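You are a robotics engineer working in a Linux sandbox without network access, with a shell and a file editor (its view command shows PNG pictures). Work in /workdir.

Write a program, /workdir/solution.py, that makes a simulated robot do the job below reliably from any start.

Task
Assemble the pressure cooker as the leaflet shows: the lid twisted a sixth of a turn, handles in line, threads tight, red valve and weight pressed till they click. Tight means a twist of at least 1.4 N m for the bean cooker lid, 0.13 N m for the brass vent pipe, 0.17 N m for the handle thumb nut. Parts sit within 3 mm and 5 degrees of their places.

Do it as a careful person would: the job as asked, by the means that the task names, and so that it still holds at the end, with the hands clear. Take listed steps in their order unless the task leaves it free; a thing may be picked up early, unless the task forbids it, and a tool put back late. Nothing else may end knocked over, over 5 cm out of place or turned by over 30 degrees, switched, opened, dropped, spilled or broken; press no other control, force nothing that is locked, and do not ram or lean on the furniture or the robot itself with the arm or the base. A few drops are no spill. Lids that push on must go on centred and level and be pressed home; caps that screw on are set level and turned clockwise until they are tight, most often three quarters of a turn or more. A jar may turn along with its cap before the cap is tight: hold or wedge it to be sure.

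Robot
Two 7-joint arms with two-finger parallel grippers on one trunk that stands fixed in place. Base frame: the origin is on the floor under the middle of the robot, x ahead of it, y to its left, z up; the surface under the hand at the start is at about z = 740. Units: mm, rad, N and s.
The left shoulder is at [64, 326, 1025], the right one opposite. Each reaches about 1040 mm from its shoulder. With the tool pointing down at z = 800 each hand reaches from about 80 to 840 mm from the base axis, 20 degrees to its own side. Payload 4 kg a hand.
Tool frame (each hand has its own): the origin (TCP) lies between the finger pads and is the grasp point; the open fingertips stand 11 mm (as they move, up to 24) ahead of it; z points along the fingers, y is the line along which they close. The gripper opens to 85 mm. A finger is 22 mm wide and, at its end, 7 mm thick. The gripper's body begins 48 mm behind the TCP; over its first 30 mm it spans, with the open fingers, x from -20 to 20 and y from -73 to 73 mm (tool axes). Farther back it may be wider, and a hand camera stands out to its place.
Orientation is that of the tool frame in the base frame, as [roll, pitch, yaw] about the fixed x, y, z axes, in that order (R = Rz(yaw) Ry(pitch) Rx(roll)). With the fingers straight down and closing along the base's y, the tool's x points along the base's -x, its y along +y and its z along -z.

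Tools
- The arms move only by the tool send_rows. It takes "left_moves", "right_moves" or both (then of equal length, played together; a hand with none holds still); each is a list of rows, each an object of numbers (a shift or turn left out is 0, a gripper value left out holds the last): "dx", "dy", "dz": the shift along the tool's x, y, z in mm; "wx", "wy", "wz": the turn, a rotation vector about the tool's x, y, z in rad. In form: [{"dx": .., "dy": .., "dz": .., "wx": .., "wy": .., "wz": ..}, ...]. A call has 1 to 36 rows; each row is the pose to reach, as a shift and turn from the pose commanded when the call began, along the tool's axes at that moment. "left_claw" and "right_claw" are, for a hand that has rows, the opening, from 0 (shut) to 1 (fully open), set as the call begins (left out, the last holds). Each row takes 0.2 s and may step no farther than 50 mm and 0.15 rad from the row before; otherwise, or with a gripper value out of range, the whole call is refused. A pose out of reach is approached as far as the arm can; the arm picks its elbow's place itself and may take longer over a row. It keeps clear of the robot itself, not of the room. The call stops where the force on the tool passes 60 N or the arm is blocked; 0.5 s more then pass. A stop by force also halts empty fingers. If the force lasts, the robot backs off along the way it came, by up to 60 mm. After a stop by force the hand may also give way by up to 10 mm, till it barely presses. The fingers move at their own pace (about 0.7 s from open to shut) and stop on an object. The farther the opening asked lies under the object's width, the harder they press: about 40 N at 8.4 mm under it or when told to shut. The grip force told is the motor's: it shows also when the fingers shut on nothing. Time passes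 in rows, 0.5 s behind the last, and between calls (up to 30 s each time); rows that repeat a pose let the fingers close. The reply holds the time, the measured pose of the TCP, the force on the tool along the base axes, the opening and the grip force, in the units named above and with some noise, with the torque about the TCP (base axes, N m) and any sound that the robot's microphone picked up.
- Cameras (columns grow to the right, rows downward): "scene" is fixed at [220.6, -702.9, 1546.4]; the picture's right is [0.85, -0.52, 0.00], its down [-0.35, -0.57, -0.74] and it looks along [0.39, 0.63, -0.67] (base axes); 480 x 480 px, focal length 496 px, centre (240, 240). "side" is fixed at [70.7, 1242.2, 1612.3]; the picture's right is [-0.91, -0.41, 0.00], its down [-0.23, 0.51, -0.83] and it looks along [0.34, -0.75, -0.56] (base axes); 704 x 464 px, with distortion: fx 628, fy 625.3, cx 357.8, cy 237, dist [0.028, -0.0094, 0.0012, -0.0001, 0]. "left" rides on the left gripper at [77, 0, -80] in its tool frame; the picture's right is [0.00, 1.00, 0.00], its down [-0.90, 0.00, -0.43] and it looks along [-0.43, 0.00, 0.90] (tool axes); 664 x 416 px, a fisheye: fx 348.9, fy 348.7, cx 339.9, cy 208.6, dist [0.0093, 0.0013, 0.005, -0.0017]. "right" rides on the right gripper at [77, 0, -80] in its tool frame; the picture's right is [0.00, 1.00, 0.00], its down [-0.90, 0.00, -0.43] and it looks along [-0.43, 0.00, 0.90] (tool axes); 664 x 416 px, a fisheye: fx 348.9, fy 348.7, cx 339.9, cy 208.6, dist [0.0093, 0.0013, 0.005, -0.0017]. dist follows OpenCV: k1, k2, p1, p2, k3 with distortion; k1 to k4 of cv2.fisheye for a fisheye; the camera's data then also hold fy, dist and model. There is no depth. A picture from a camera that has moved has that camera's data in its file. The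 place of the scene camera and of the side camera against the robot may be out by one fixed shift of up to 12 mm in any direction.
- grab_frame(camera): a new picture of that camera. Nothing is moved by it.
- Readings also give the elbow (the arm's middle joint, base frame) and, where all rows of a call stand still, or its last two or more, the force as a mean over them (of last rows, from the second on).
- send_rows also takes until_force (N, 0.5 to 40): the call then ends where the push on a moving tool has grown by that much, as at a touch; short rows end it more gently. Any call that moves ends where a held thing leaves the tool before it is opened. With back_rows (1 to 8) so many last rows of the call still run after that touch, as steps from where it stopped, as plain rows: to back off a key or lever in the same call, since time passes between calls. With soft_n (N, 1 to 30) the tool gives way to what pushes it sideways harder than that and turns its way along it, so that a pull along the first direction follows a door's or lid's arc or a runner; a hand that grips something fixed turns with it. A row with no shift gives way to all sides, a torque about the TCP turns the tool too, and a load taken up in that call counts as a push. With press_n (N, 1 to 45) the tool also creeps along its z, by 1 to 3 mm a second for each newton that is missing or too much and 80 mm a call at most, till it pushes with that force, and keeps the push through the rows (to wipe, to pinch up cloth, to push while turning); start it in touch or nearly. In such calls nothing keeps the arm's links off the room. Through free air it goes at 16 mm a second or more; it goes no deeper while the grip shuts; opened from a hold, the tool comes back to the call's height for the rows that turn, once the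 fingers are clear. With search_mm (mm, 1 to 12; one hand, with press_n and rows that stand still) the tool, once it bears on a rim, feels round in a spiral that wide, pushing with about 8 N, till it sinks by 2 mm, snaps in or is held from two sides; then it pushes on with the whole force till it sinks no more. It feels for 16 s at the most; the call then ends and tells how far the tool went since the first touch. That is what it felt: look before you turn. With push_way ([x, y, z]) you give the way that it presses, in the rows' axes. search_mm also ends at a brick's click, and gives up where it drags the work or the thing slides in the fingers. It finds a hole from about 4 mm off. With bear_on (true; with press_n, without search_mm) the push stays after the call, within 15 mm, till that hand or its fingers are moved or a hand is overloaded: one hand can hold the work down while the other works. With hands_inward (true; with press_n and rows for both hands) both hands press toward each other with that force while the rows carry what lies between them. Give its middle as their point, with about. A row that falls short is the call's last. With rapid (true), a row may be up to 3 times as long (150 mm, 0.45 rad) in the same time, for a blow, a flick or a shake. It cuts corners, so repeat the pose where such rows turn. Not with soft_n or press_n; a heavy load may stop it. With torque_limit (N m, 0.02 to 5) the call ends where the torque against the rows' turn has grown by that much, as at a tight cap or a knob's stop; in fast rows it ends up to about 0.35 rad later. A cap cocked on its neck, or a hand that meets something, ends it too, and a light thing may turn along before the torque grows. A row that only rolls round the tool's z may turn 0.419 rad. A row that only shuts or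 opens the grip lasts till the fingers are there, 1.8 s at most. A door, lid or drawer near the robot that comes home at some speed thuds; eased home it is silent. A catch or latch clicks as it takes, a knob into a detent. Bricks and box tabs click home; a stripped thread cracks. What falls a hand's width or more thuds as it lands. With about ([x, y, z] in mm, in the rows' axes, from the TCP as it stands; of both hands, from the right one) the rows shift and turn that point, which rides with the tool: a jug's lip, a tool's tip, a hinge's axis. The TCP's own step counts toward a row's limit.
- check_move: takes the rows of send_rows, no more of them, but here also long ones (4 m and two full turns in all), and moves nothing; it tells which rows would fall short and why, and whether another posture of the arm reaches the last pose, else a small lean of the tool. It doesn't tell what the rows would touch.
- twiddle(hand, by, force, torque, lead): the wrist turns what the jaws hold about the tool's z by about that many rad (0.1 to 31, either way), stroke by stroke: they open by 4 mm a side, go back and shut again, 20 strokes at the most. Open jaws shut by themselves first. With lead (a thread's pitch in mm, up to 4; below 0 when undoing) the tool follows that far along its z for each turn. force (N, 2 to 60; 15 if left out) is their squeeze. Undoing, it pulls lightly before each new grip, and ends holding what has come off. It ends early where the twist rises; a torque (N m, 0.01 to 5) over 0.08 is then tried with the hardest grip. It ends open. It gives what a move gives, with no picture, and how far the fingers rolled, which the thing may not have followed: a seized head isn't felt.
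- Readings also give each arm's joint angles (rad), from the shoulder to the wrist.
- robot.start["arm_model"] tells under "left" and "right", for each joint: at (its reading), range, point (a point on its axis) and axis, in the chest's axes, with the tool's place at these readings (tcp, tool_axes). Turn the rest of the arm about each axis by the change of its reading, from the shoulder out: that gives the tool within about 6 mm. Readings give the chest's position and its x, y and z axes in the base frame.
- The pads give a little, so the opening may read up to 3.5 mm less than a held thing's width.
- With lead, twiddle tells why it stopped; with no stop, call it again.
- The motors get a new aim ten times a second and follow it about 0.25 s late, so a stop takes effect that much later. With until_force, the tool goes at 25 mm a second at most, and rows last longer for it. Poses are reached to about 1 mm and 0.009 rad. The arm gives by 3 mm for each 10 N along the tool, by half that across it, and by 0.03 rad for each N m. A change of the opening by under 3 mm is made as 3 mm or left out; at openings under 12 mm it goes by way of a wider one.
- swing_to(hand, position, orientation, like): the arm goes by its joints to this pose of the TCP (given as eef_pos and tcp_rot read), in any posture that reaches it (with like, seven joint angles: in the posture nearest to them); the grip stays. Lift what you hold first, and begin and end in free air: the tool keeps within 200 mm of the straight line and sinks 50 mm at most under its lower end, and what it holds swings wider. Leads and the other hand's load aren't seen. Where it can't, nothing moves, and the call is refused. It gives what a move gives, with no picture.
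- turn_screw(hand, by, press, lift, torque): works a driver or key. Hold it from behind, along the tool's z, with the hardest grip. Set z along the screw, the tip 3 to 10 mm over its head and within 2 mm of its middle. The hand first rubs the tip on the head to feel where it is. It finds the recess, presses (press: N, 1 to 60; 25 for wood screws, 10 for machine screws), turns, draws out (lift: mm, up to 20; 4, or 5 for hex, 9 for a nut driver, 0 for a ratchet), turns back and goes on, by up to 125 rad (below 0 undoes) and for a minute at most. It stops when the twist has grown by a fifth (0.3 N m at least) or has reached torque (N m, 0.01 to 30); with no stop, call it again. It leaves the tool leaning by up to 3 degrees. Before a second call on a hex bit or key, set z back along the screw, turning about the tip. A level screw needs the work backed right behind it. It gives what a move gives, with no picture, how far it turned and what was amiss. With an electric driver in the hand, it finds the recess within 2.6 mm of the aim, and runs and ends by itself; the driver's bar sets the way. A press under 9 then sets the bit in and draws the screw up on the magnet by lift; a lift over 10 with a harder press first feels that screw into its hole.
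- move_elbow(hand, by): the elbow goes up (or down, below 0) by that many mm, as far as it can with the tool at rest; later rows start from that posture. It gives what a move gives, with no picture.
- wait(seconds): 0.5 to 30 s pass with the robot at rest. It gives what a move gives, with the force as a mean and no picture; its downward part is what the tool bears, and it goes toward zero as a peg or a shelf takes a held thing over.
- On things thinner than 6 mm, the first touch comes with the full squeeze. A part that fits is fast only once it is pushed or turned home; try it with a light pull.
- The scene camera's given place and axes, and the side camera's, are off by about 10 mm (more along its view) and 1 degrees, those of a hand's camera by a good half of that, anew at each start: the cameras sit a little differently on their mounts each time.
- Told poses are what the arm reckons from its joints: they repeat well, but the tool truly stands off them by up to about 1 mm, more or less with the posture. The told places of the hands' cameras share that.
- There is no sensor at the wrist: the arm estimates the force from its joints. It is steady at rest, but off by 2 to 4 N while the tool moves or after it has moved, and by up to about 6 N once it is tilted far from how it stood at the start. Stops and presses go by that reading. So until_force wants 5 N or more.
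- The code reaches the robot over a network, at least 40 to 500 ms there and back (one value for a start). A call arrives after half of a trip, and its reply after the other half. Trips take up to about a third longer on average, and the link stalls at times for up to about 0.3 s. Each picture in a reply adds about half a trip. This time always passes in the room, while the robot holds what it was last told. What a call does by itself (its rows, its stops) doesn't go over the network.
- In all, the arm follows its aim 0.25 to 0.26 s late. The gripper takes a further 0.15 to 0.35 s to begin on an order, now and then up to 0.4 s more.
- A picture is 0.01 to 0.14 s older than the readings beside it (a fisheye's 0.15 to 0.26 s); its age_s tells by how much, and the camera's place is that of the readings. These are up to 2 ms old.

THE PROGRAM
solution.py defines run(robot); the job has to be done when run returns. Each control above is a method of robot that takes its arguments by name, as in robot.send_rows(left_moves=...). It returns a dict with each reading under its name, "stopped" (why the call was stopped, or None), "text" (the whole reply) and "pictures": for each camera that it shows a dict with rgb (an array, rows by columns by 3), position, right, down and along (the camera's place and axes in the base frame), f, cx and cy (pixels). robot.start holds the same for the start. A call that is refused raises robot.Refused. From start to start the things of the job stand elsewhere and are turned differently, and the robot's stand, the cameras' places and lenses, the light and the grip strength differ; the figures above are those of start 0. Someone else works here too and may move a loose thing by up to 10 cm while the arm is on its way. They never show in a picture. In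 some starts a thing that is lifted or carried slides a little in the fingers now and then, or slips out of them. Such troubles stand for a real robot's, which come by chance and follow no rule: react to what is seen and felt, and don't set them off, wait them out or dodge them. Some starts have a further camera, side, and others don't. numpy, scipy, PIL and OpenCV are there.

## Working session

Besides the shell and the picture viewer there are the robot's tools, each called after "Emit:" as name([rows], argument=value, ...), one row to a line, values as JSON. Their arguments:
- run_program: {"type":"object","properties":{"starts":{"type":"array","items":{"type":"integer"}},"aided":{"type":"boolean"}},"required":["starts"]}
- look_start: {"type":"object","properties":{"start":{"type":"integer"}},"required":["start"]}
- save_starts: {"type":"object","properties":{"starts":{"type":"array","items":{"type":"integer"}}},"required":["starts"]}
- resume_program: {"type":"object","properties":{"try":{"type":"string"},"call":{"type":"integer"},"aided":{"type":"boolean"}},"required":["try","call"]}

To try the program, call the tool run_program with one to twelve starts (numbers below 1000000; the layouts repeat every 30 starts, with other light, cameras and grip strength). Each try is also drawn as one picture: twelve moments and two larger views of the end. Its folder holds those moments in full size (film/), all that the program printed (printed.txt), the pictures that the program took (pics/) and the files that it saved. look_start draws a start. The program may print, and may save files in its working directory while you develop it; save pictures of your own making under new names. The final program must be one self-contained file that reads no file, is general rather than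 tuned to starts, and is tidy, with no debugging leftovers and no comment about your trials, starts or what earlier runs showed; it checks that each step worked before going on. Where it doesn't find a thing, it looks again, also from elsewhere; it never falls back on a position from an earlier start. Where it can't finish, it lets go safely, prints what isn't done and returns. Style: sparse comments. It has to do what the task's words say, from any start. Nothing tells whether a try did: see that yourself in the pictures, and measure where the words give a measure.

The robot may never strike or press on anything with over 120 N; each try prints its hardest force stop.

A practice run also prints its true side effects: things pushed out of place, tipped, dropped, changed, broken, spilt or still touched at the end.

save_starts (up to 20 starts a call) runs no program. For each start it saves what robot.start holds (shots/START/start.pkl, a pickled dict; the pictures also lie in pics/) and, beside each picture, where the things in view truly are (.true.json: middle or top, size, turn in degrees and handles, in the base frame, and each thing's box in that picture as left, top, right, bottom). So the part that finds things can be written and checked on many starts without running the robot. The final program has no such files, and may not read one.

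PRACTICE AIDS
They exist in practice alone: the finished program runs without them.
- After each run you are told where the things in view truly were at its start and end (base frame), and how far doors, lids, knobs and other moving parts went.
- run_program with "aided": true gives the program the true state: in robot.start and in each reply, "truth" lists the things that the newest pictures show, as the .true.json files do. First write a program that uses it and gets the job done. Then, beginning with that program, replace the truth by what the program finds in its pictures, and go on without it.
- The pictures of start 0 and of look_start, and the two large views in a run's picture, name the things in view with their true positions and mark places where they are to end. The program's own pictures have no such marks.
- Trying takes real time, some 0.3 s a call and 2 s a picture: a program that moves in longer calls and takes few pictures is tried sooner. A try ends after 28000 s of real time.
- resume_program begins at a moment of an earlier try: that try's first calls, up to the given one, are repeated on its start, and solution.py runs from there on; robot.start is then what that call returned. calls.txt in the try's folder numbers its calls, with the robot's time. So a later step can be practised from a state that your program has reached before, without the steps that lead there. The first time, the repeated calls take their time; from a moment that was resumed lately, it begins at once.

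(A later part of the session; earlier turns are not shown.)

View /tmp/a.png

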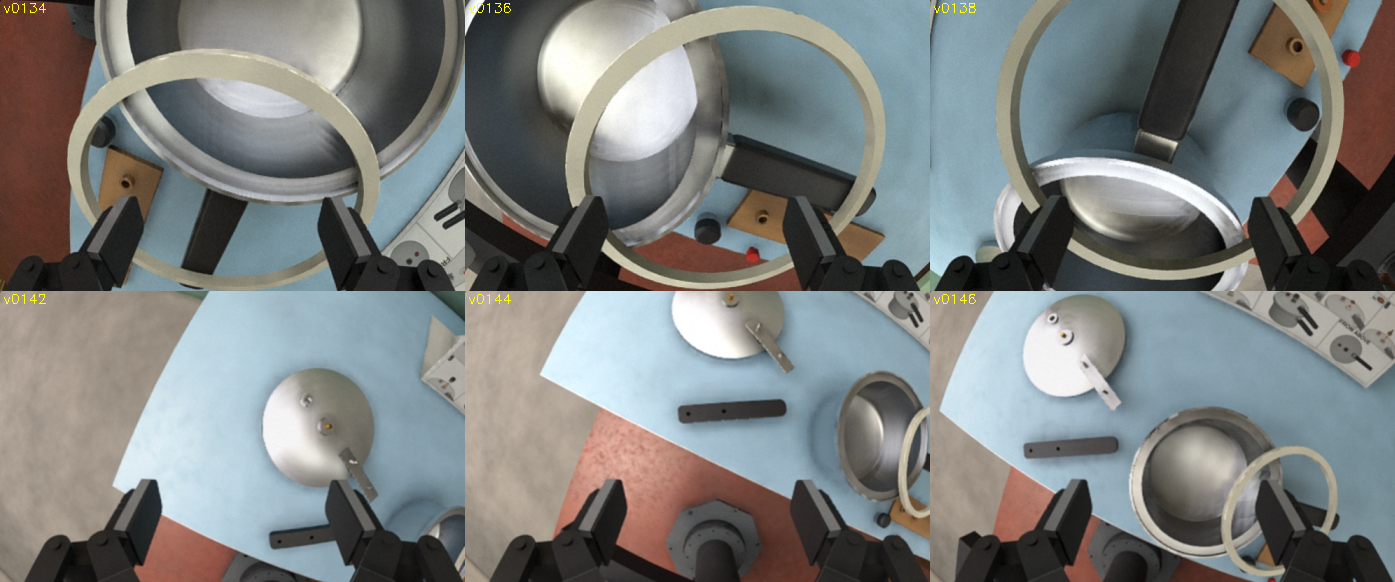

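```bash
cd /workdir; wc -l dev/p*.py; cat dev/p1_geom.py dev/p2_shape.py dev/p3_view.py
```

```text
  106 dev/p1_geom.py
  112 dev/p2_shape.py
  224 dev/p3_view.py
  141 dev/p4_models.py
  192 dev/p5_arm.py
  170 dev/p6_scene.py
  131 dev/p7_look.py
  302 dev/p8_handle.py
  409 dev/p9_job.py
 1787 total
import collections
import functools
import itertools
import math
import re

import cv2
import numpy as np
from scipy import ndimage
from scipy.linalg import block_diag
from scipy.spatial import cKDTree
from scipy.spatial.transform import Rotation

UP = np.array([0.0, 0.0, 1.0])
DEG = math.pi / 180


def unit(v):
    v = np.asarray(v, float)
    return v / (np.linalg.norm(v, axis=-1, keepdims=True) + 1e-12)


def norm(v):
    return float(np.linalg.norm(v))


def wrap(a):
    return (a + math.pi) % (2 * math.pi) - math.pi


def way(yaw):
    return np.array([math.cos(yaw), math.sin(yaw), 0.0])


def heading(v):
    return math.atan2(v[1], v[0])


def at(p, z):
    return np.array([p[0], p[1], z], float)


def around(p, reach):
    return np.array([p[:2] - reach, p[:2] + reach])


def nearest(points, others):
    return cKDTree(others).query(points)[0].min() if len(others) else math.inf


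def turn(vector):
    return Rotation.from_rotvec(np.asarray(vector, float)).as_matrix()


def turn_of(R):
    return Rotation.from_matrix(R).as_rotvec()


def turn_onto(a, b):
    axis = np.cross(a, b)
    if norm(axis) < 1e-6:
        axis = np.cross(a, [1.0, 0.1, 0.0]) * 1e-6
    return turn(unit(axis) * math.atan2(norm(axis), np.dot(a, b)))


class Pose:
    def __init__(self, p=(0, 0, 0), R=None):
        self.p = np.array(p, float)
        self.R = np.eye(3) if R is None else np.array(R, float)

    def __call__(self, points):
        return np.asarray(points, float) @ self.R.T + self.p

    def __matmul__(self, other):
        return Pose(self(other.p), self.R @ other.R)

    def __add__(self, shift):
        return Pose(self.p + shift, self.R)

    def __sub__(self, shift):
        return Pose(self.p - shift, self.R)

    @property
    def inv(self):
        return Pose(-self.R.T @ self.p, self.R.T)

    @property
    def yaw(self):
        return heading(self.R[:, 0])

    @property
    def axis(self):
        return self.R[:, 2]

    @property
    def tilt(self):
        return math.acos(np.clip(self.R[2, 2], -1, 1))

    def turned(self, vector, about=None):
        about = self.p if about is None else about
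        R = turn(vector)
        return Pose(about + R @ (self.p - about), R @ self.R)


def level(p, yaw=0.0):
    return Pose(p, turn(UP * yaw))


# ---------------------------------------------------------------- shapes

def rounded(x0, x1, y0, y1, r0, r1):
    """A rectangle's outline with corners of radius r0 at x0 and r1 at x1."""
    corners = (x1 - r1, y1 - r1, r1), (x0 + r0, y1 - r0, r0), (x0 + r0, y0 + r0, r0), (x1 - r1, y0 + r1, r1)
    return [(x + r * math.cos(a), y + r * math.sin(a))
            for k, (x, y, r) in enumerate(corners) for a in (k + np.linspace(0, 1, 7 if r else 1)) * math.pi / 2]


def slab(outline, *heights):
    return [[(x, y, z) for x, y in outline] for z in heights]


class Shape:
    """Convex pieces, for hiding, and samples on their edges and painted faces, for matching."""

    def __init__(self, spacing=1.5):
        self.spacing, self.pieces, self.rows, self.faces = spacing, [], [], collections.defaultdict(list)

    def line(self, a, b, n1, n2, sharp=True):
        count = max(1, round(norm(b - a) / self.spacing))
        for s in (np.arange(count) + 0.5) / count:
            self.rows.append(np.r_[a + (b - a) * s, unit(b - a), n1, n2, sharp, norm(b - a) / count])

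    def loft(self, rings, paint=None, edges=True):
        rings = np.array(rings, float)
        ahead = np.roll(rings, -1, 1)
        sides = unit(np.cross(ahead[:-1] - rings[:-1], rings[1:] - rings[:-1]))
        top = unit(np.cross(rings[0] - rings[0, 0], ahead[0] - rings[0, 0]).sum(0))
        normals = np.r_[sides.reshape(-1, 3), [-top, top]]
        points = np.r_[rings[:-1].reshape(-1, 3), [rings[0, 0], rings[-1, 0]]]
        self.pieces.append((normals, (normals * points).sum(1), rings.reshape(-1, 3)))
        for k, i in np.ndindex(*rings.shape[:2]) if edges else ():
            below, above = sides[k - 1, i] if k else -top, sides[k, i] if k < len(sides) else top
            self.line(rings[k, i], ahead[k, i], below, above, below @ above < 0.85)
            if k < len(sides):
                self.line(rings[k, i], rings[k + 1, i], sides[k, i - 1], above, sides[k, i - 1] @ above < 0.6)
            if paint and k < len(sides):
                self.faces[paint].append(np.r_[(rings[k:k + 2, i] + ahead[k:k + 2, i]).mean(0) / 2, above])
            if paint and k in (0, len(sides)):
                self.faces[paint].append(np.r_[0.65 * rings[k, i] + 0.35 * rings[k].mean(0), top if k else -top])
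        return self

    def outline(self, radius, z, x=0.0, count=None):
        count = count or int(np.clip(2 * math.pi * radius / self.spacing, 20, 120))
        a = (np.arange(count) + 0.5) * 2 * math.pi / count
        return np.c_[np.cos(a), np.sin(a), 0 * a] * radius / math.cos(math.pi / count) + [x, 0, z]

    def round(self, profile, paint=None, x=0.0, count=20, edges=True):
        return self.loft([self.outline(r, z, x, count) for r, z in profile], paint, edges)

    def box(self, xs, ys, zs, paint=None, edges=True):
        return self.loft(slab(rounded(*sorted(xs), *sorted(ys), 0, 0), *zs), paint, edges)

    def circle(self, radius, z, x=0.0, facing=UP):
        ring = self.outline(radius, z, x)
        for a, b in zip(ring, np.roll(ring, -1, 0)):
            self.line(a, b, facing, facing)
        return self

    def band(self, radius, z, paint):
        self.faces[paint] += [np.r_[point, UP] for point in self.outline(radius, z)]
        return self

    def plus(self, other, place):
        both, rows = Shape(self.spacing), np.array(other.rows)
        rows[:, :12] = np.hstack([place(rows[:, :3])] + [rows[:, k:k + 3] @ place.R.T for k in (3, 6, 9)])
        both.pieces = self.pieces + [(n @ place.R.T, d + n @ place.R.T @ place.p, place(c)) for n, d, c in other.pieces]
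        both.rows, both.faces = np.r_[self.rows, rows], self.faces
        return both

    def crosswise(self):
        """The shape with only those edges that tell a shift along x."""
        shape = Shape(self.spacing)
        shape.pieces, shape.rows = self.pieces, [row for row in self.rows if abs(row[3]) < 0.9]
        return shape

    def hides(self, eye, points, grow=-0.2):
        hidden = np.zeros(len(points), bool)
        for normals, offsets, _ in self.pieces:
            inside = offsets + grow - points @ normals.T
            closing = (eye - points) @ normals.T
            t = inside / np.where(np.abs(closing) < 1e-9, 1e-9, closing)
            hidden |= np.where(closing < 0, t, 0).max(1, initial=0) < np.where(closing >= 0, t, 1).min(1, initial=1)
        return hidden

    def edges(self, eye):
        """The edges seen from a point: places, directions, lengths, and the way outward where they are outline."""
        rows = self.rows = np.asarray(self.rows)
        sight = unit(eye - rows[:, :3])
        a, b = (sight * rows[:, 6:9]).sum(1), (sight * rows[:, 9:12]).sum(1)
        outward = unit(rows[:, 6:9] * np.abs(b)[:, None] + rows[:, 9:12] * np.abs(a)[:, None]) * (a * b < 0)[:, None]
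        keep = (a * b < 0) | ((rows[:, 12] > 0) & (np.minimum(a, b) > 0.12))
        keep[keep] = ~self.hides(eye, rows[keep, :3])
        return rows[keep, :3], rows[keep, 3:6], rows[keep, 13], outward[keep]

    def cloud(self):
        """Points all over the surface."""
        parts = [np.asarray(rows)[:, :3] for rows in (self.rows, *self.faces.values())]
        for normals, offsets, corners in self.pieces:
            step = np.clip(np.ptp(corners, axis=0).max() / 12, 2.2, 4.5)
            lattice = np.array(list(itertools.product(*map(np.arange, corners.min(0) + 1, corners.max(0), [step] * 3))))
            depth = offsets - lattice @ normals.T
            i, k = np.nonzero((depth < 1.01 * step) & (depth.min(1) > 0)[:, None])
            skin = lattice[i] + normals[k] * depth[i, k, None]
            parts += [corners, skin[(skin @ normals.T - offsets).max(1) < 0.1]]
        points = np.concatenate(parts)
        return points[np.unique(np.round(points / self.spacing), axis=0, return_index=True)[1]]


# ---------------------------------------------------------------- the fingers and the camera

# A paint's warmth (red over green) and yellowness, as logarithms against the table's, and their spreads.
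PAINTS = {"table": (0.0, 0.0, 0.06, 0.05), "steel": (0.17, -0.07, 0.06, 0.06), "black": (0.18, -0.09, 0.07, 0.07),
          "cream": (0.19, -0.01, 0.05, 0.05), "wood": (0.43, -0.02, 0.06, 0.06), "orange": (0.68, -0.07, 0.08, 0.07),
          "red": (1.25, -1.07, 0.23, 0.23), "brass": (0.32, 0.72, 0.13, 0.25)}


def tip_reach(gap):
    """How far the fingertips stand ahead of the TCP."""
    return -32.7 + math.sqrt(57.15 ** 2 - (gap / 2 - 5.6) ** 2)


@functools.lru_cache(64)
def finger_shape(gap, edges=False):
    shape, tip = Shape(1.0), tip_reach(gap)
    pad = rounded(tip - 37.7, tip, -11, 11, 0, 4.95)
    for s in (-1, 1):
        def ys(a, b):
            return sorted(s * (0.503 * gap - 0.2 + y) for y in (a, b))
        shape.loft([[(x, y, z) for z, x in pad] for y in ys(0.24, 6.96)], edges=edges)
        shape.box((-8, 8), ys(6.96, 16), (tip - 45, tip - 7), edges=False)
        shape.box((-20, 20), ys(0, 48), (tip - 90, tip - 40.7), edges=False)
    shape.rows = [row for row in shape.rows if row[2] > tip - 33.7]
    return shape


def edge_field(rgb, blur):
    """Edge strength and doubled edge direction at each pixel."""
    soft = cv2.GaussianBlur(rgb, (0, 0), blur)
    gy, gx = np.gradient(soft, axis=(0, 1))
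    field = np.dstack([(gy * gy - gx * gx).sum(2), -2 * (gx * gy).sum(2)])
    floor = ((9 + 0.075 * soft.mean(2)) / (0.8 + blur)) ** 2
    return (field / (floor + np.linalg.norm(field, axis=2))[..., None]).astype(np.float32)


class View:
    """A hand camera's picture; the camera's pose has x to the right, y down and z ahead."""

    def __init__(self, picture, tool, mount, gap, load=None):
        self.rgb = cv2.GaussianBlur(picture["rgb"].astype(np.float32), (0, 0), 0.6)
        self.focus = np.array([picture["f"], picture.get("fy", picture["f"])])
        self.centre = np.array([picture["cx"], picture["cy"]])
        self.dist = np.r_[np.asarray(picture["dist"])[3::-1], 1.0]
        self.tool, self.camera, self.gap = tool, tool @ mount, gap
        self.held = [(SHAPES[load.name], tool @ load.pose)] if load else []

    @property
    def eye(self):
        return self.camera.p

    def project(self, points):
        q = (np.asarray(points, float) - self.eye) @ self.camera.R
        r = np.hypot(q[..., 0], q[..., 1]) + 1e-9
        angle = np.arctan2(r, q[..., 2])
        bent = angle * np.polyval(self.dist, np.minimum(angle, 1.4) ** 2)
        return q[..., :2] * (bent / r)[..., None] * self.focus + self.centre

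    def ray(self, pixels):
        q = (np.asarray(pixels, float) - self.centre) / self.focus
        angle = bent = np.hypot(q[..., 0], q[..., 1]) + 1e-9
        for _ in range(4):
            angle = bent / np.polyval(self.dist, angle ** 2)
        return np.concatenate([q * (np.sin(angle) / bent)[..., None], np.cos(angle)[..., None]], -1) @ self.camera.R.T

    def within(self, pixels, margin=4):
        return ((pixels > margin) & (pixels < np.array(self.rgb.shape[1::-1]) - 1 - margin)).all(-1)

    def shows(self, points, grow=0.8):
        points, back = np.atleast_2d(points), self.tool.inv
        return self.within(self.project(points)) & ~finger_shape(self.gap).hides(back(self.eye), back(points), grow)

    def sample(self, pixels, image=None):
        places = np.asarray(pixels, np.float32)
        return cv2.remap(self.rgb if image is None else image, places[..., 0], places[..., 1], cv2.INTER_LINEAR,
                         borderMode=cv2.BORDER_REPLICATE)

    def free(self):
        """A picture that is 1 where the camera sees past the fingers."""
        height, width = self.rgb.shape[:2]
        pixels = np.dstack(np.meshgrid(np.linspace(0, width, width // 4), np.linspace(0, height, height // 4)))
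        free = self.shows(self.eye + 300 * self.ray(pixels.reshape(-1, 2)), 3.0).reshape(pixels.shape[:2])
        return cv2.resize(free.astype(np.float32), (width, height))

    def field(self):
        return edge_field(self.rgb, 1.3)

    def table(self):
        """The table's colour, which is the bluest wide surface."""
        colours = self.rgb[::4, ::4].reshape(-1, 3)
        colours = colours[(colours.max(1) < 250) & (colours.min(1) > 45)]
        if len(colours) < 100:
            return np.array([146.0, 170.0, 178.0])
        blue = (colours[:, 2] - colours[:, 0]) / (colours.sum(1) + 30)
        return np.median(colours[np.abs(blue - np.quantile(blue, 0.88, method="lower")) < 0.02], 0)

    def paint(self, name, pixels):
        """How much the colour at each pixel is like a paint."""
        red, green, blue = np.moveaxis(np.log((self.sample(pixels) + 8) / (self.table + 8)), -1, 0)
        a, b, a_spread, b_spread = PAINTS[name]
        off = ((red - green - a) / a_spread) ** 2 + ((2 * green - red - blue - b) / b_spread) ** 2
        like = 1 / (1 + off ** 2 / 16)
        dark = np.clip(0.5 - 3 * (red + 0.35), 0, 1)
        return like * (dark if name == "black" else 1 - 0.5 * dark if name in ("steel", "cream") else 1)

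    def steps(self, points, along, span):
        """The strongest colour steps across edges: their distances in pixels, strengths, and pixels per mm."""
        across = unit(np.cross(points - self.eye, along))
        pixels = self.project(points)
        tangent = unit(self.project(points + along * 0.1) - pixels)
        normal = np.c_[-tangent[:, 1], tangent[:, 0]]
        scale = ((self.project(points + across * 0.1) - pixels) * normal).sum(1) * 10
        s = np.arange(-span - 1.5, span + 1.51, 0.5)
        line = pixels[:, None] + normal[:, None] * s[:, None]
        colours = sum(self.sample(line + tangent[:, None] * t) for t in (-0.9, 0, 0.9)) / 3
        g = np.linalg.norm(colours[:, 3:] - colours[:, :-3], axis=2)
        g /= 12 + 0.05 * (colours[:, 3:] + colours[:, :-3]).mean(2)
        a, b, c = g[:, :-2], g[:, 1:-1], g[:, 2:]
        peak = np.where((b > a) & (b >= c), b * b / (1 + b * b), 0)
        place = (s[2:-3] + 0.25) + 0.25 * np.clip((a - c) / np.minimum(a - 2 * b + c, -1e-9), -1, 1)
        best = np.argsort(-peak, 1)[:, :4]
        return np.take_along_axis(place, best, 1), np.take_along_axis(peak, best, 1), across * scale[:, None]


# ---------------------------------------------------------------- matching shapes to pictures

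FLAT = (8, 8, 0.7, 1e-4, 1e-4, 0.1)
FREE = (8, 8, 2, 0.15, 0.15, 0.15)


def seen_edges(shape, pose, view, others=()):
    """A shape's edges in a view, with their weights. With no shape, the outline of the fingers."""
    points, along, length, outward = (shape or finger_shape(view.gap, True)).edges(pose.inv(view.eye))
    points, along = pose(points), along @ pose.R.T
    sight = points - view.eye
    weight = length * np.linalg.norm(np.cross(along, sight), axis=1) / (sight ** 2).sum(1) * view.focus[0] / 3
    weight = np.minimum(weight, 2) * np.where(outward.any(1), 1, 0.7 if shape else 0)
    keep = (view.shows(points) if shape else view.within(view.project(points))) & (weight > 0)
    for other, place in (o for o in (*others, *view.held) if o[0] is not shape):
        keep[keep] = ~other.hides(place.inv(view.eye), place.inv(points[keep]), -0.4)
    return points[keep], along[keep], weight[keep], outward[keep] @ pose.R.T


def pull(places, strengths, moved, width):
    """Each sample's soft choice among its steps: the distance left in pixels, and how well it is met."""
    left = places - moved[:, None]
    w = strengths * np.exp(-0.5 * (left / width) ** 2)
    sharp = w * w + 1e-12
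    return (sharp * left).sum(1) / sharp.sum(1), w.max(1)


def fit(shape, pose, views, slack=FLAT, spans=(6, 3, 2), others=(), frame=None, lean=1e-7):
    """Moves a shape onto the edges in the views. Gives its pose and the share of its edges that are met.

    slack says how far it may shift and turn along the frame's axes, and lean how far the camera of the views
    may turn about the TCP. Others may hide it.
    """
    frame = block_diag(*[np.eye(3) if frame is None else frame] * 2, np.eye(3))
    stiff = frame @ np.diag(np.r_[slack, [lean] * 3] ** -2.0) @ frame.T
    gone, score = np.zeros(9), 0.0
    for span in spans:
        found = []
        for view in views:
            points, along, weight, _ = seen_edges(shape, pose, view, others)
            if len(points) > 3:
                places, strengths, across = view.steps(points, along, span)
                J = np.c_[across, np.cross(points - pose.p, across), np.cross(across, points - view.tool.p) @ view.tool.R]
                found.append((places, strengths, J, weight))
        if sum(len(f[0]) for f in found) < 20:
            return pose, 0.0
        places, strengths, J, weight = map(np.concatenate, zip(*found))
        step = np.zeros(9)
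        for width in np.geomspace(span * 0.6, max(0.6, span * 0.2), 7):
            left, met = pull(places, strengths, J @ step, width)
            Jw = J.T * (met * weight)
            step += np.linalg.solve(Jw @ J + stiff, Jw @ left - stiff @ (gone + step))
        pose, gone = (pose + step[:3]).turned(step[3:6]), gone + step
        for view in views:
            view.camera = view.camera.turned(view.tool.R @ step[6:], view.tool.p)
        score = np.average(pull(places, strengths, J @ step, 0.8)[1], weights=weight)
    return pose, float(score)


def grid(*ranges):
    return np.array(list(itertools.product(*(np.arange(-int(r / s), int(r / s) + 1) * s for r, s in ranges))), float)


def scan(shape, pose, views, shifts, most=60):
    """Tries a shape at many small shifts. Gives the most evidence from edges and the pose that has it."""
    total = np.zeros(len(shifts))
    for view in views:
        points, along, weight, _ = seen_edges(shape, pose, view)
        if len(points) > 8:
            pick = np.searchsorted(np.cumsum(weight), (np.arange(most) + 0.5) / most * weight.sum())
            points, pixels = points[pick], view.project(points[pick])
            x, y = unit(view.project(points + along[pick] * 0.1) - pixels).T
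            rates = view.project(points + np.eye(3)[:, None]) - pixels
            field = view.sample(pixels + np.tensordot(shifts, rates, 1), view.field)
            total += (field[..., 0] * (x * x - y * y) + field[..., 1] * 2 * x * y - 0.15).mean(1) * weight.sum()
    return total.max(), pose + shifts[np.argmax(total)]


def best_scan(shape, poses, views, shifts, most=60):
    return max((scan(shape, pose, views, shifts, most) for pose in poses), key=lambda t: t[0])[1]


def painted(shape, pose, views):
    """How much more of its paints there is on a shape than just around it."""
    gains = []
    for view, (paint, faces) in itertools.product(views, shape.faces.items()):
        eye, faces = pose.inv(view.eye), np.asarray(faces)
        inside = faces[(unit(eye - faces[:, :3]) * faces[:, 3:]).sum(1) > 0.4, :3]
        inside = pose(inside[~shape.hides(eye, inside)])
        rim, _, _, outward = seen_edges(shape, pose, view)
        around = (rim + 3 * outward)[outward.any(1)]
        inside, around = inside[view.shows(inside)], around[~shape.hides(eye, pose.inv(around), 1.5)]
        inside, around = (view.paint(paint, view.project(p)[None])[0] if len(p) else [0] for p in (inside, around))
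        gains.extend(inside - np.mean(around))
    return max(0.0, np.mean(gains or [0]))
```

```bash
cd /workdir; cat dev/p4_models.py dev/p5_arm.py
```

```text
# ---------------------------------------------------------------- the things (origin in the middle of the foot)

TABLE = 740.0
POT_TOP, POT_LEDGE, LID_Z = 123.0, 117.0, 116.0
BOSS_TOP, PLATE_TOP, STUD_X, PIN_X, SOCKET_X = 41.5, 35.8, 75.0, 135.0, -55.0
PEG = np.array([-55.0, 0.0, 18.0])
LEAFLET = (grid((144, 4), (205, 5)) + [152, 0]) @ [[0.45, 0, 0.893], [0, 1, 0]]

SHAPES = {
    "pot": Shape(4.0).circle(102.2, POT_TOP).circle(86.9, 116.1).band(94, POT_LEDGE, "steel")
    .loft(slab(rounded(112.3, 245.3, -14.3, 14.3, 4, 9), 85, 99)).round([(86, 0), (86, 105)], edges=False),
    "lid": Shape(2.0).circle(106.8, 15.3).band(92, 20, "steel")
    .round([(105, 0), (105, 15), (80, 22.5), (50, 28.3), (10, 31.5)], count=24, edges=False)
    .round([(15.2, 33), (14.15, BOSS_TOP)], "steel", count=32).round([(3.6, BOSS_TOP), (3.6, 53)])
    .round([(10.3, 26), (10.3, 39.1)], "steel", SOCKET_X, 32).circle(5.67, 39.1, SOCKET_X)
    .box((52, 164.8), (-10.45, 10.45), (PLATE_TOP - 3, PLATE_TOP), "steel")
    .round([(2.55, PLATE_TOP), (2.55, 65.7)], x=STUD_X).round([(2.2, PLATE_TOP), (2.2, 46)], x=PIN_X),
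    "ring": Shape(4.0).circle(98, 9.5).circle(87.9, 9.5).band(93, 9.5, "cream"),
    "board": Shape(3.0).box((-140, 140), (-35, 35), (0, 10), "wood").round([(8, 10), (8, 20)], x=-110)
    .circle(5, 20, -110).round([(3.3, 10), (3.3, 26)], x=PEG[0], edges=False),
    "handle": Shape(2.0).loft(slab(rounded(-16.7, 170, -14.9, 14.9, 7, 10), 0, 17.6), "black")
    .circle(3.3, 17.6).circle(3.3, 17.6, PIN_X - STUD_X),
    "weight": Shape().round([(13.4, 0), (13.4, 13.8)], "steel", count=36).circle(4.6, 0, facing=-UP)
    .round([(15.8, 13.8), (15.8, 27.5), (12.1, 31.9)], "black", count=36),
    "valve": Shape().round([(3, 0), (4.5, 2), (4.5, 7.4)], "red")
    .round([(8.75, 7.4), (8.75, 17.7), (7.3, 20.2)], "red", count=28),
    "pipe": Shape().round([(9.5, 0), (9.5, 14)], "brass", count=6).circle(4, 0, facing=-UP)
    .round([(3.75, 14), (3.75, 33.5), (2, 36)], "brass", count=14),
    "washer": Shape().round([(11.2, 0), (11.2, 2.7)], "orange", count=32).circle(4.4, 2.7).circle(4.4, 0, facing=-UP),
    "nut": Shape().round([(12.2, 0), (12.2, 11.8)], "steel", count=32).circle(3, 11.8).circle(3, 0, facing=-UP),
}

COOKER = np.r_[SHAPES["pot"].cloud, SHAPES["lid"].cloud + UP * LID_Z,
               SHAPES["handle"].cloud + [STUD_X, 0, LID_Z + PLATE_TOP]][::5]

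# How a thing looks from above: a stadium of a radius and a straight half length, at a point of the thing,
# painted so far inward; the tilts in which it may lie, and the score from which on it counts as seen.
Kind = collections.namedtuple("Kind", "paint middle radius half wall tilts least")
ANY_TILT = (0, 22, 45, 68, 90, 112, 135, 158, 180)
KINDS = {
    "pot": Kind("steel", (0, 0, 122), 102, 0, 15, (), 0.25),
    "lid": Kind("steel", (0, 0, 15), 107, 0, 40, (), 0.15),
    "ring": Kind("cream", (0, 0, 9), 98, 0, 10, (), 0.3),
    "board": Kind("wood", (0, 0, 10), 35, 107, 35, (), 0.3),
    "handle": Kind("black", (76.5, 0, 14), 15, 79, 15, (), 0.3),
    "weight": Kind("black", (0, 0, 16), 15.5, 0, 16, ANY_TILT, 0.2),
    "valve": Kind("red", (0, 0, 10), 9, 0, 9, ANY_TILT, 0.3),
    "pipe": Kind("brass", (0, 0, 11), 10, 0, 10, ANY_TILT, 0.3),
    "washer": Kind("orange", (0, 0, 1.4), 11.2, 0, 7, ANY_TILT[:5], 0.2),
    "nut": Kind("steel", (0, 0, 6), 12.2, 0, 9, ANY_TILT[:5], 0.25),
}
SMALL = [name for name, kind in KINDS.items() if kind.tilts]


def middle(name, pose):
    return pose(KINDS[name].middle)


# ---------------------------------------------------------------- searching

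def stencil(kind, yaw, step):
    """Weights for the two edge channels and the paint of a chart."""
    span = np.arange(-int((kind.half + kind.radius + 10) / step), int((kind.half + kind.radius + 10) / step) + 1) * step
    z = (span + 1j * span[:, None]) * np.exp(-1j * yaw)
    off = z - np.clip(z.real, -kind.half, kind.half)
    d = np.abs(off) - kind.radius
    edge = np.exp(-0.5 * (d / 1.8) ** 2) + (kind.wall < kind.radius < 105) * np.exp(-0.5 * ((d + kind.wall) / 1.8) ** 2)
    edge = -edge / edge.sum() * np.exp(2j * (np.angle(off) + yaw))
    inside, outside = (d < 0) & (d > -kind.wall), (d > 2) & (d < 9)
    return np.dstack([edge.real, edge.imag, 0.5 * (inside / inside.sum() - outside / outside.sum())])


def sightings(kind, views, height, low, high, step=2.0):
    """Lays the views over each other on a level plane. Gives the best places for a kind: response, point, yaw."""
    margin = kind.half + kind.radius + 10
    xs, ys = (np.arange(a - margin, b + margin, step) for a, b in zip(low, high))
    points = np.dstack([*np.meshgrid(xs, ys), np.full((len(ys), len(xs)), height)])
    chart, total = np.zeros(points.shape), np.zeros(points.shape[:2])
    for view in views:
        pixels = view.project(points)
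        weight = view.sample(pixels, view.free) * view.within(pixels, 1) * unit(view.eye - points)[..., 2] ** 5
        chart += np.dstack([edge_field(view.sample(pixels), 0.8), view.paint(kind.paint, pixels)]) * weight[..., None]
        total += weight
    chart /= total[..., None] + 0.03
    best, yaws = np.full(total.shape, -1.0), np.zeros(total.shape)
    for yaw in np.arange(0, 180, 5 if kind.half else 180) * DEG:
        weights = stencil(kind, yaw, step)
        response = sum(cv2.filter2D(chart[..., k], -1, weights[..., k], borderType=cv2.BORDER_CONSTANT) for k in range(3))
        yaws[response > best] = yaw
        best = np.maximum(best, response)
    peaks = (best == ndimage.maximum_filter(best, 13)) & (best > 0.1)
    peaks &= ((points[..., :2] > low) & (points[..., :2] < high)).all(2)
    return list(zip(best[peaks], points[peaks], yaws[peaks]))


def table_chart(views, glare=256):
    """Points on the table's plane, how many views show each, and how many as table. Glare counts as table too."""
    points = np.dstack([*np.meshgrid(np.arange(300, 1100, 4), np.arange(-800, 800, 4)), np.full((400, 200), TABLE)])
    shown, plain = np.zeros((2, *points.shape[:2]))
    for view in views:
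        pixels = view.project(points)
        seen = (view.sample(pixels, view.free) > 0.9) & view.within(pixels)
        shown += seen
        plain += seen & ((view.paint("table", pixels) > 0.6) | (view.sample(pixels)[..., 1:].min(2) > glare))
    return points, shown, plain


def table_area(views, glare=256):
    """The corners of the table's near part."""
    points, _, plain = table_chart(views, glare)
    labels, _ = ndimage.label(ndimage.binary_opening((plain > 0) & (points[..., 0] < 900), iterations=3))
    sizes = np.bincount(labels.ravel())
    table = points[(sizes[labels] > 1500) & (labels > 0), :2]
    return np.array([table.min(0) - 4, table.max(0) + 4]) if len(table) else points[[0, -1], [0, -1], :2]


def leaflet_foot(views):
    """The pose of the leaflet, from where its foot cuts off the view of the table."""
    points, shown, plain = table_chart(views)
    share, span, found = (plain + 0.05) / (shown + 0.1), np.arange(-260, 261, 4), []
    for yaw in np.arange(-40, 41, 2) * DEG:
        z = (span + 1j * span[:, None]) * np.exp(-1j * yaw)
        sheet = (np.abs(z.real - 20) < 20) & (np.abs(z.imag) < 210)
        border = (np.abs(z.real - 10) < 30) & (np.abs(z.imag) < 250) & ~sheet
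        response = cv2.filter2D(share, -1, border / border.sum() - sheet / sheet.sum()) * (points[..., 0] > 700)
        found.append((response.max(), level(points.reshape(-1, 3)[response.argmax()], yaw)))
    return max(found, key=lambda t: t[0])[1]


def attitudes(kind):
    for tilt in np.array(kind.tilts) * DEG:
        count = round(20 * math.sin(tilt))
        for yaw in np.arange(count) * 2 * math.pi / count if count else np.array([0, 20, 40]) * DEG:
            yield turn(UP * yaw) @ turn([0, tilt, 0])


def best_views(views, point, count=3):
    views = [view for view in views if view.shows(point, 4.0)[0]]
    return sorted(views, key=lambda view: norm(view.eye - point) / unit(view.eye - point)[2])[:count]


# ---------------------------------------------------------------- the arms

FACING_DOWN = np.diag([1.0, -1.0, -1.0])
ROW_KEYS = ("dx", "dy", "dz", "wx", "wy", "wz")


class Trouble(Exception):
    """A step did not work out."""


def hand(p, yaw, pitch=0.0):
    """A tool pose: fingers down, the camera toward yaw; with pitch the fingers lean that way, the camera on top."""
    return Pose(p, turn(UP * yaw) @ turn([0, -pitch, 0]) @ FACING_DOWN)


def row(shift=(0, 0, 0), vector=(0, 0, 0)):
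    return dict(zip(ROW_KEYS, map(float, np.r_[shift, vector])))


class Arm:
    def __init__(self, link, name):
        self.link, self.name, self.side = link, name, 1 if name == "left" else -1
        start = link.robot.start
        model, chest = start["arm_model"][name], np.array(start["chest position"])
        self.zero, self.limits = np.array(model["at"]), np.array(model["range"])
        self.points, self.axes = np.array(model["point"]) + chest, unit(model["axis"])
        self.tip = Pose(np.array(model["tcp"]) + chest, Rotation.from_matrix(np.transpose(model["tool_axes"])).as_matrix())
        self.shoulder = at(self.points[0], self.points[1, 2])
        self.home = hand([430, self.side * 460, 1080], self.side * 0.3)
        self.mount, self.load, self.trimmed, self.aim = None, None, False, self.pose

    def read(self, key):
        return np.array(self.link.readings[f"{self.name}_{key}"], float)

    @property
    def pose(self):
        return Pose(self.read("eef_pos"), Rotation.from_euler("xyz", self.read("tcp_rot")).as_matrix())

    @property
    def gap(self):
        return float(np.clip(self.read("finger_gap"), 0, 86))

    @property
    def force(self):
        return self.read("ft_force")

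    def bearing(self, p):
        return heading(p[:2] - self.shoulder[:2])

    def span(self, p):
        return norm(p[:2] - self.shoulder[:2])

    def forward(self, joints):
        place, points, axes = Pose(), [], []
        for point, axis, R in zip(self.points, self.axes, turn(self.axes * (joints - self.zero)[:, None])):
            points.append(place(point))
            axes.append(place.R @ axis)
            place = place @ Pose(point - R @ point, R)
        return place @ self.tip, np.array(points), np.array(axes)

    def posture(self, pose):
        """Joint angles for a pose with the elbow on top, or None where the arm would be near a limit."""
        wrist = pose([0, 0, -309.5])
        reach, bearing = norm(wrist - self.shoulder), self.bearing(wrist)
        if not 270 < reach < 727:
            return None
        upper, fore = 420.8, 314.3
        elbow = math.acos((reach ** 2 - upper ** 2 - fore ** 2) / (2 * upper * fore))
        lean = math.atan2(self.span(wrist), wrist[2] - self.shoulder[2])
        lean -= math.atan2(fore * math.sin(elbow), upper + fore * math.cos(elbow))
        forearm = turn(UP * bearing) @ turn([0, lean + elbow, 0])
        a, b, c = Rotation.from_matrix(forearm.T @ pose.R @ turn(UP * math.pi)).as_euler("ZYZ")
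        if not 0.3 < b < 1.98 or abs(a) > 2.2 or abs(c) > 2.7:
            return None
        return np.array([-self.side * bearing, lean, 0, elbow, self.side * a, b, self.side * c])

    def reaches(self, *poses):
        return all(self.posture(pose) is not None for pose in poses)

    def send(self, rows, opening=None, **more):
        more[self.name + "_moves"] = rows
        if opening is not None:
            more[self.name + "_claw"] = float(np.clip(opening / 85, 0, 1))
        reply = self.link.call("send_rows", **more)
        last = [rows[-1][key] for key in ROW_KEYS]
        self.aim = self.aim @ Pose(last[:3], turn(last[3:]))
        if reply["stopped"] or "press_n" in more or "about" in more:
            self.aim = self.pose
        elif norm(last[:3]) > 2 and rows[-1] == rows[-2:][0] and "until_force" not in more and norm(self.force) < 12:
            shift, twist = self.pose.p - self.aim.p, turn_of(self.pose.R @ self.aim.R.T)
            self.aim = (self.aim + shift * (0.9 if norm(last[:3]) > 45 or norm(shift) > 3 else 0.5)).turned(twist / 2)
        return reply

    def split(self, pose):
        """A pose's lean from straight down, and its yaw from the arm's bearing."""
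        lean = turn_onto(-UP, pose.axis)
        return turn_of(lean), wrap(heading(lean.T @ pose.R[:, 0]) - self.bearing(pose.p))

    def strain(self, pose):
        lean, yaw = self.split(pose)
        return self.span(pose.p) / 40 + abs(yaw) + 12 * norm(lean)

    def route(self, start, goal, step, pivot=None):
        (lean0, yaw0), (lean1, yaw1) = self.split(start), self.split(goal)
        yaw0, yaw1 = yaw0 + self.bearing(start.p), yaw1 + self.bearing(goal.p)
        pivot = np.zeros(3) if pivot is None else pivot
        swing = abs(yaw1 - yaw0) + norm(lean1 - lean0)
        count = max(1, math.ceil(max((norm(goal.p - start.p) + swing * norm(pivot)) / step, swing / 0.13)))
        poses = []
        for s in np.arange(1, count + 1) / count:
            R = turn(lean0 + s * (lean1 - lean0)) @ hand(UP, yaw0 + s * (yaw1 - yaw0)).R
            poses.append(Pose(start(pivot) + s * (goal(pivot) - start(pivot)) - R @ pivot, R))
        return poses

    def move(self, *goals, step=40.0, opening=None, settle=2, pivot=None, **more):
        """Moves through the goals in straight lines. Gives the reply of the last call."""
        poses, start = [], self.aim
        for goal in goals:
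            poses += self.route(start, goal, step, pivot)
            start = goal
        for k in range(0, len(poses), 18):
            part = [self.aim.inv @ pose for pose in poses[k:k + 18]]
            rows = [row(pose.p, turn_of(pose.R)) for pose in part]
            reply = self.send(rows + rows[-1:] * (2 if poses[k + 18:] else settle), opening, **more)
            if reply["stopped"]:
                break
            if norm(self.pose.p - poses[k:k + 18][-1].p) > 10 + 0.03 * norm(part[-1].p):
                raise Trouble(f"the {self.name} arm fell short")
        return reply

    def go(self, *goals, **more):
        """A move through free air."""
        stopped = self.move(*goals, **more)["stopped"]
        if stopped:
            raise Trouble(f"the {self.name} arm was stopped: {stopped}")

    def approach(self, goal):
        """Comes down to a goal in short moves, each of which corrects what the one before has missed."""
        for height in (9, 4.5, 0):
            self.go(goal + UP * height, step=15)

    def rest(self, rows=2, **more):
        return self.send([row()] * rows, **more)

    def jaws(self, opening):
        self.send([row()], opening)
        self.rest()
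        return self.gap

    def swing(self, pose):
        self.link.call("swing_to", hand=self.name, position=pose.p.tolist(), like=self.posture(pose).tolist(),
                       orientation=Rotation.from_matrix(pose.R).as_euler("xyz").tolist())
        self.aim = pose

    def look(self):
        picture = self.link.call("grab_frame", camera=self.name)["pictures"][self.name]
        if self.mount is None:
            axes = Rotation.from_matrix(np.transpose([picture[k] for k in ("right", "down", "along")]))
            self.mount = self.pose.inv @ Pose(picture["position"], axes.as_matrix())
        return View(picture, self.pose, self.mount, self.gap, self.load)

    def calibrate(self):
        """Finds where the camera truly sits from its view of the fingers."""
        views = []
        for opening in (42, 85):
            self.jaws(opening)
            views.append(self.look())
        tool = self.pose
        shifts = grid((14, 1), (14, 1), (24, 2)) @ views[0].camera.R.T
        guess = tool
        for _ in range(2):
            guess = scan(None, guess, views, shifts, 50)[1]
        found, score = fit(None, guess, views, (10, 10, 10, 0.006, 0.006, 0.006), (6, 4, 2.5, 2, 2))
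        if score > 0.4:
            self.mount = found.inv @ tool @ self.mount
        return score > 0.4


class Link:
    def __init__(self, robot):
        self.robot, self.readings, self.clicked = robot, dict(robot.start), False

    def call(self, name, **arguments):
        try:
            reply = getattr(self.robot, name)(**arguments)
        except self.robot.Refused as refusal:
            raise Trouble(f"{name} was refused: {refusal}") from None
        self.readings.update(reply)
        self.clicked |= bool(re.search("heard:.*(snap|click)", reply.get("text", "")))
        return reply
```

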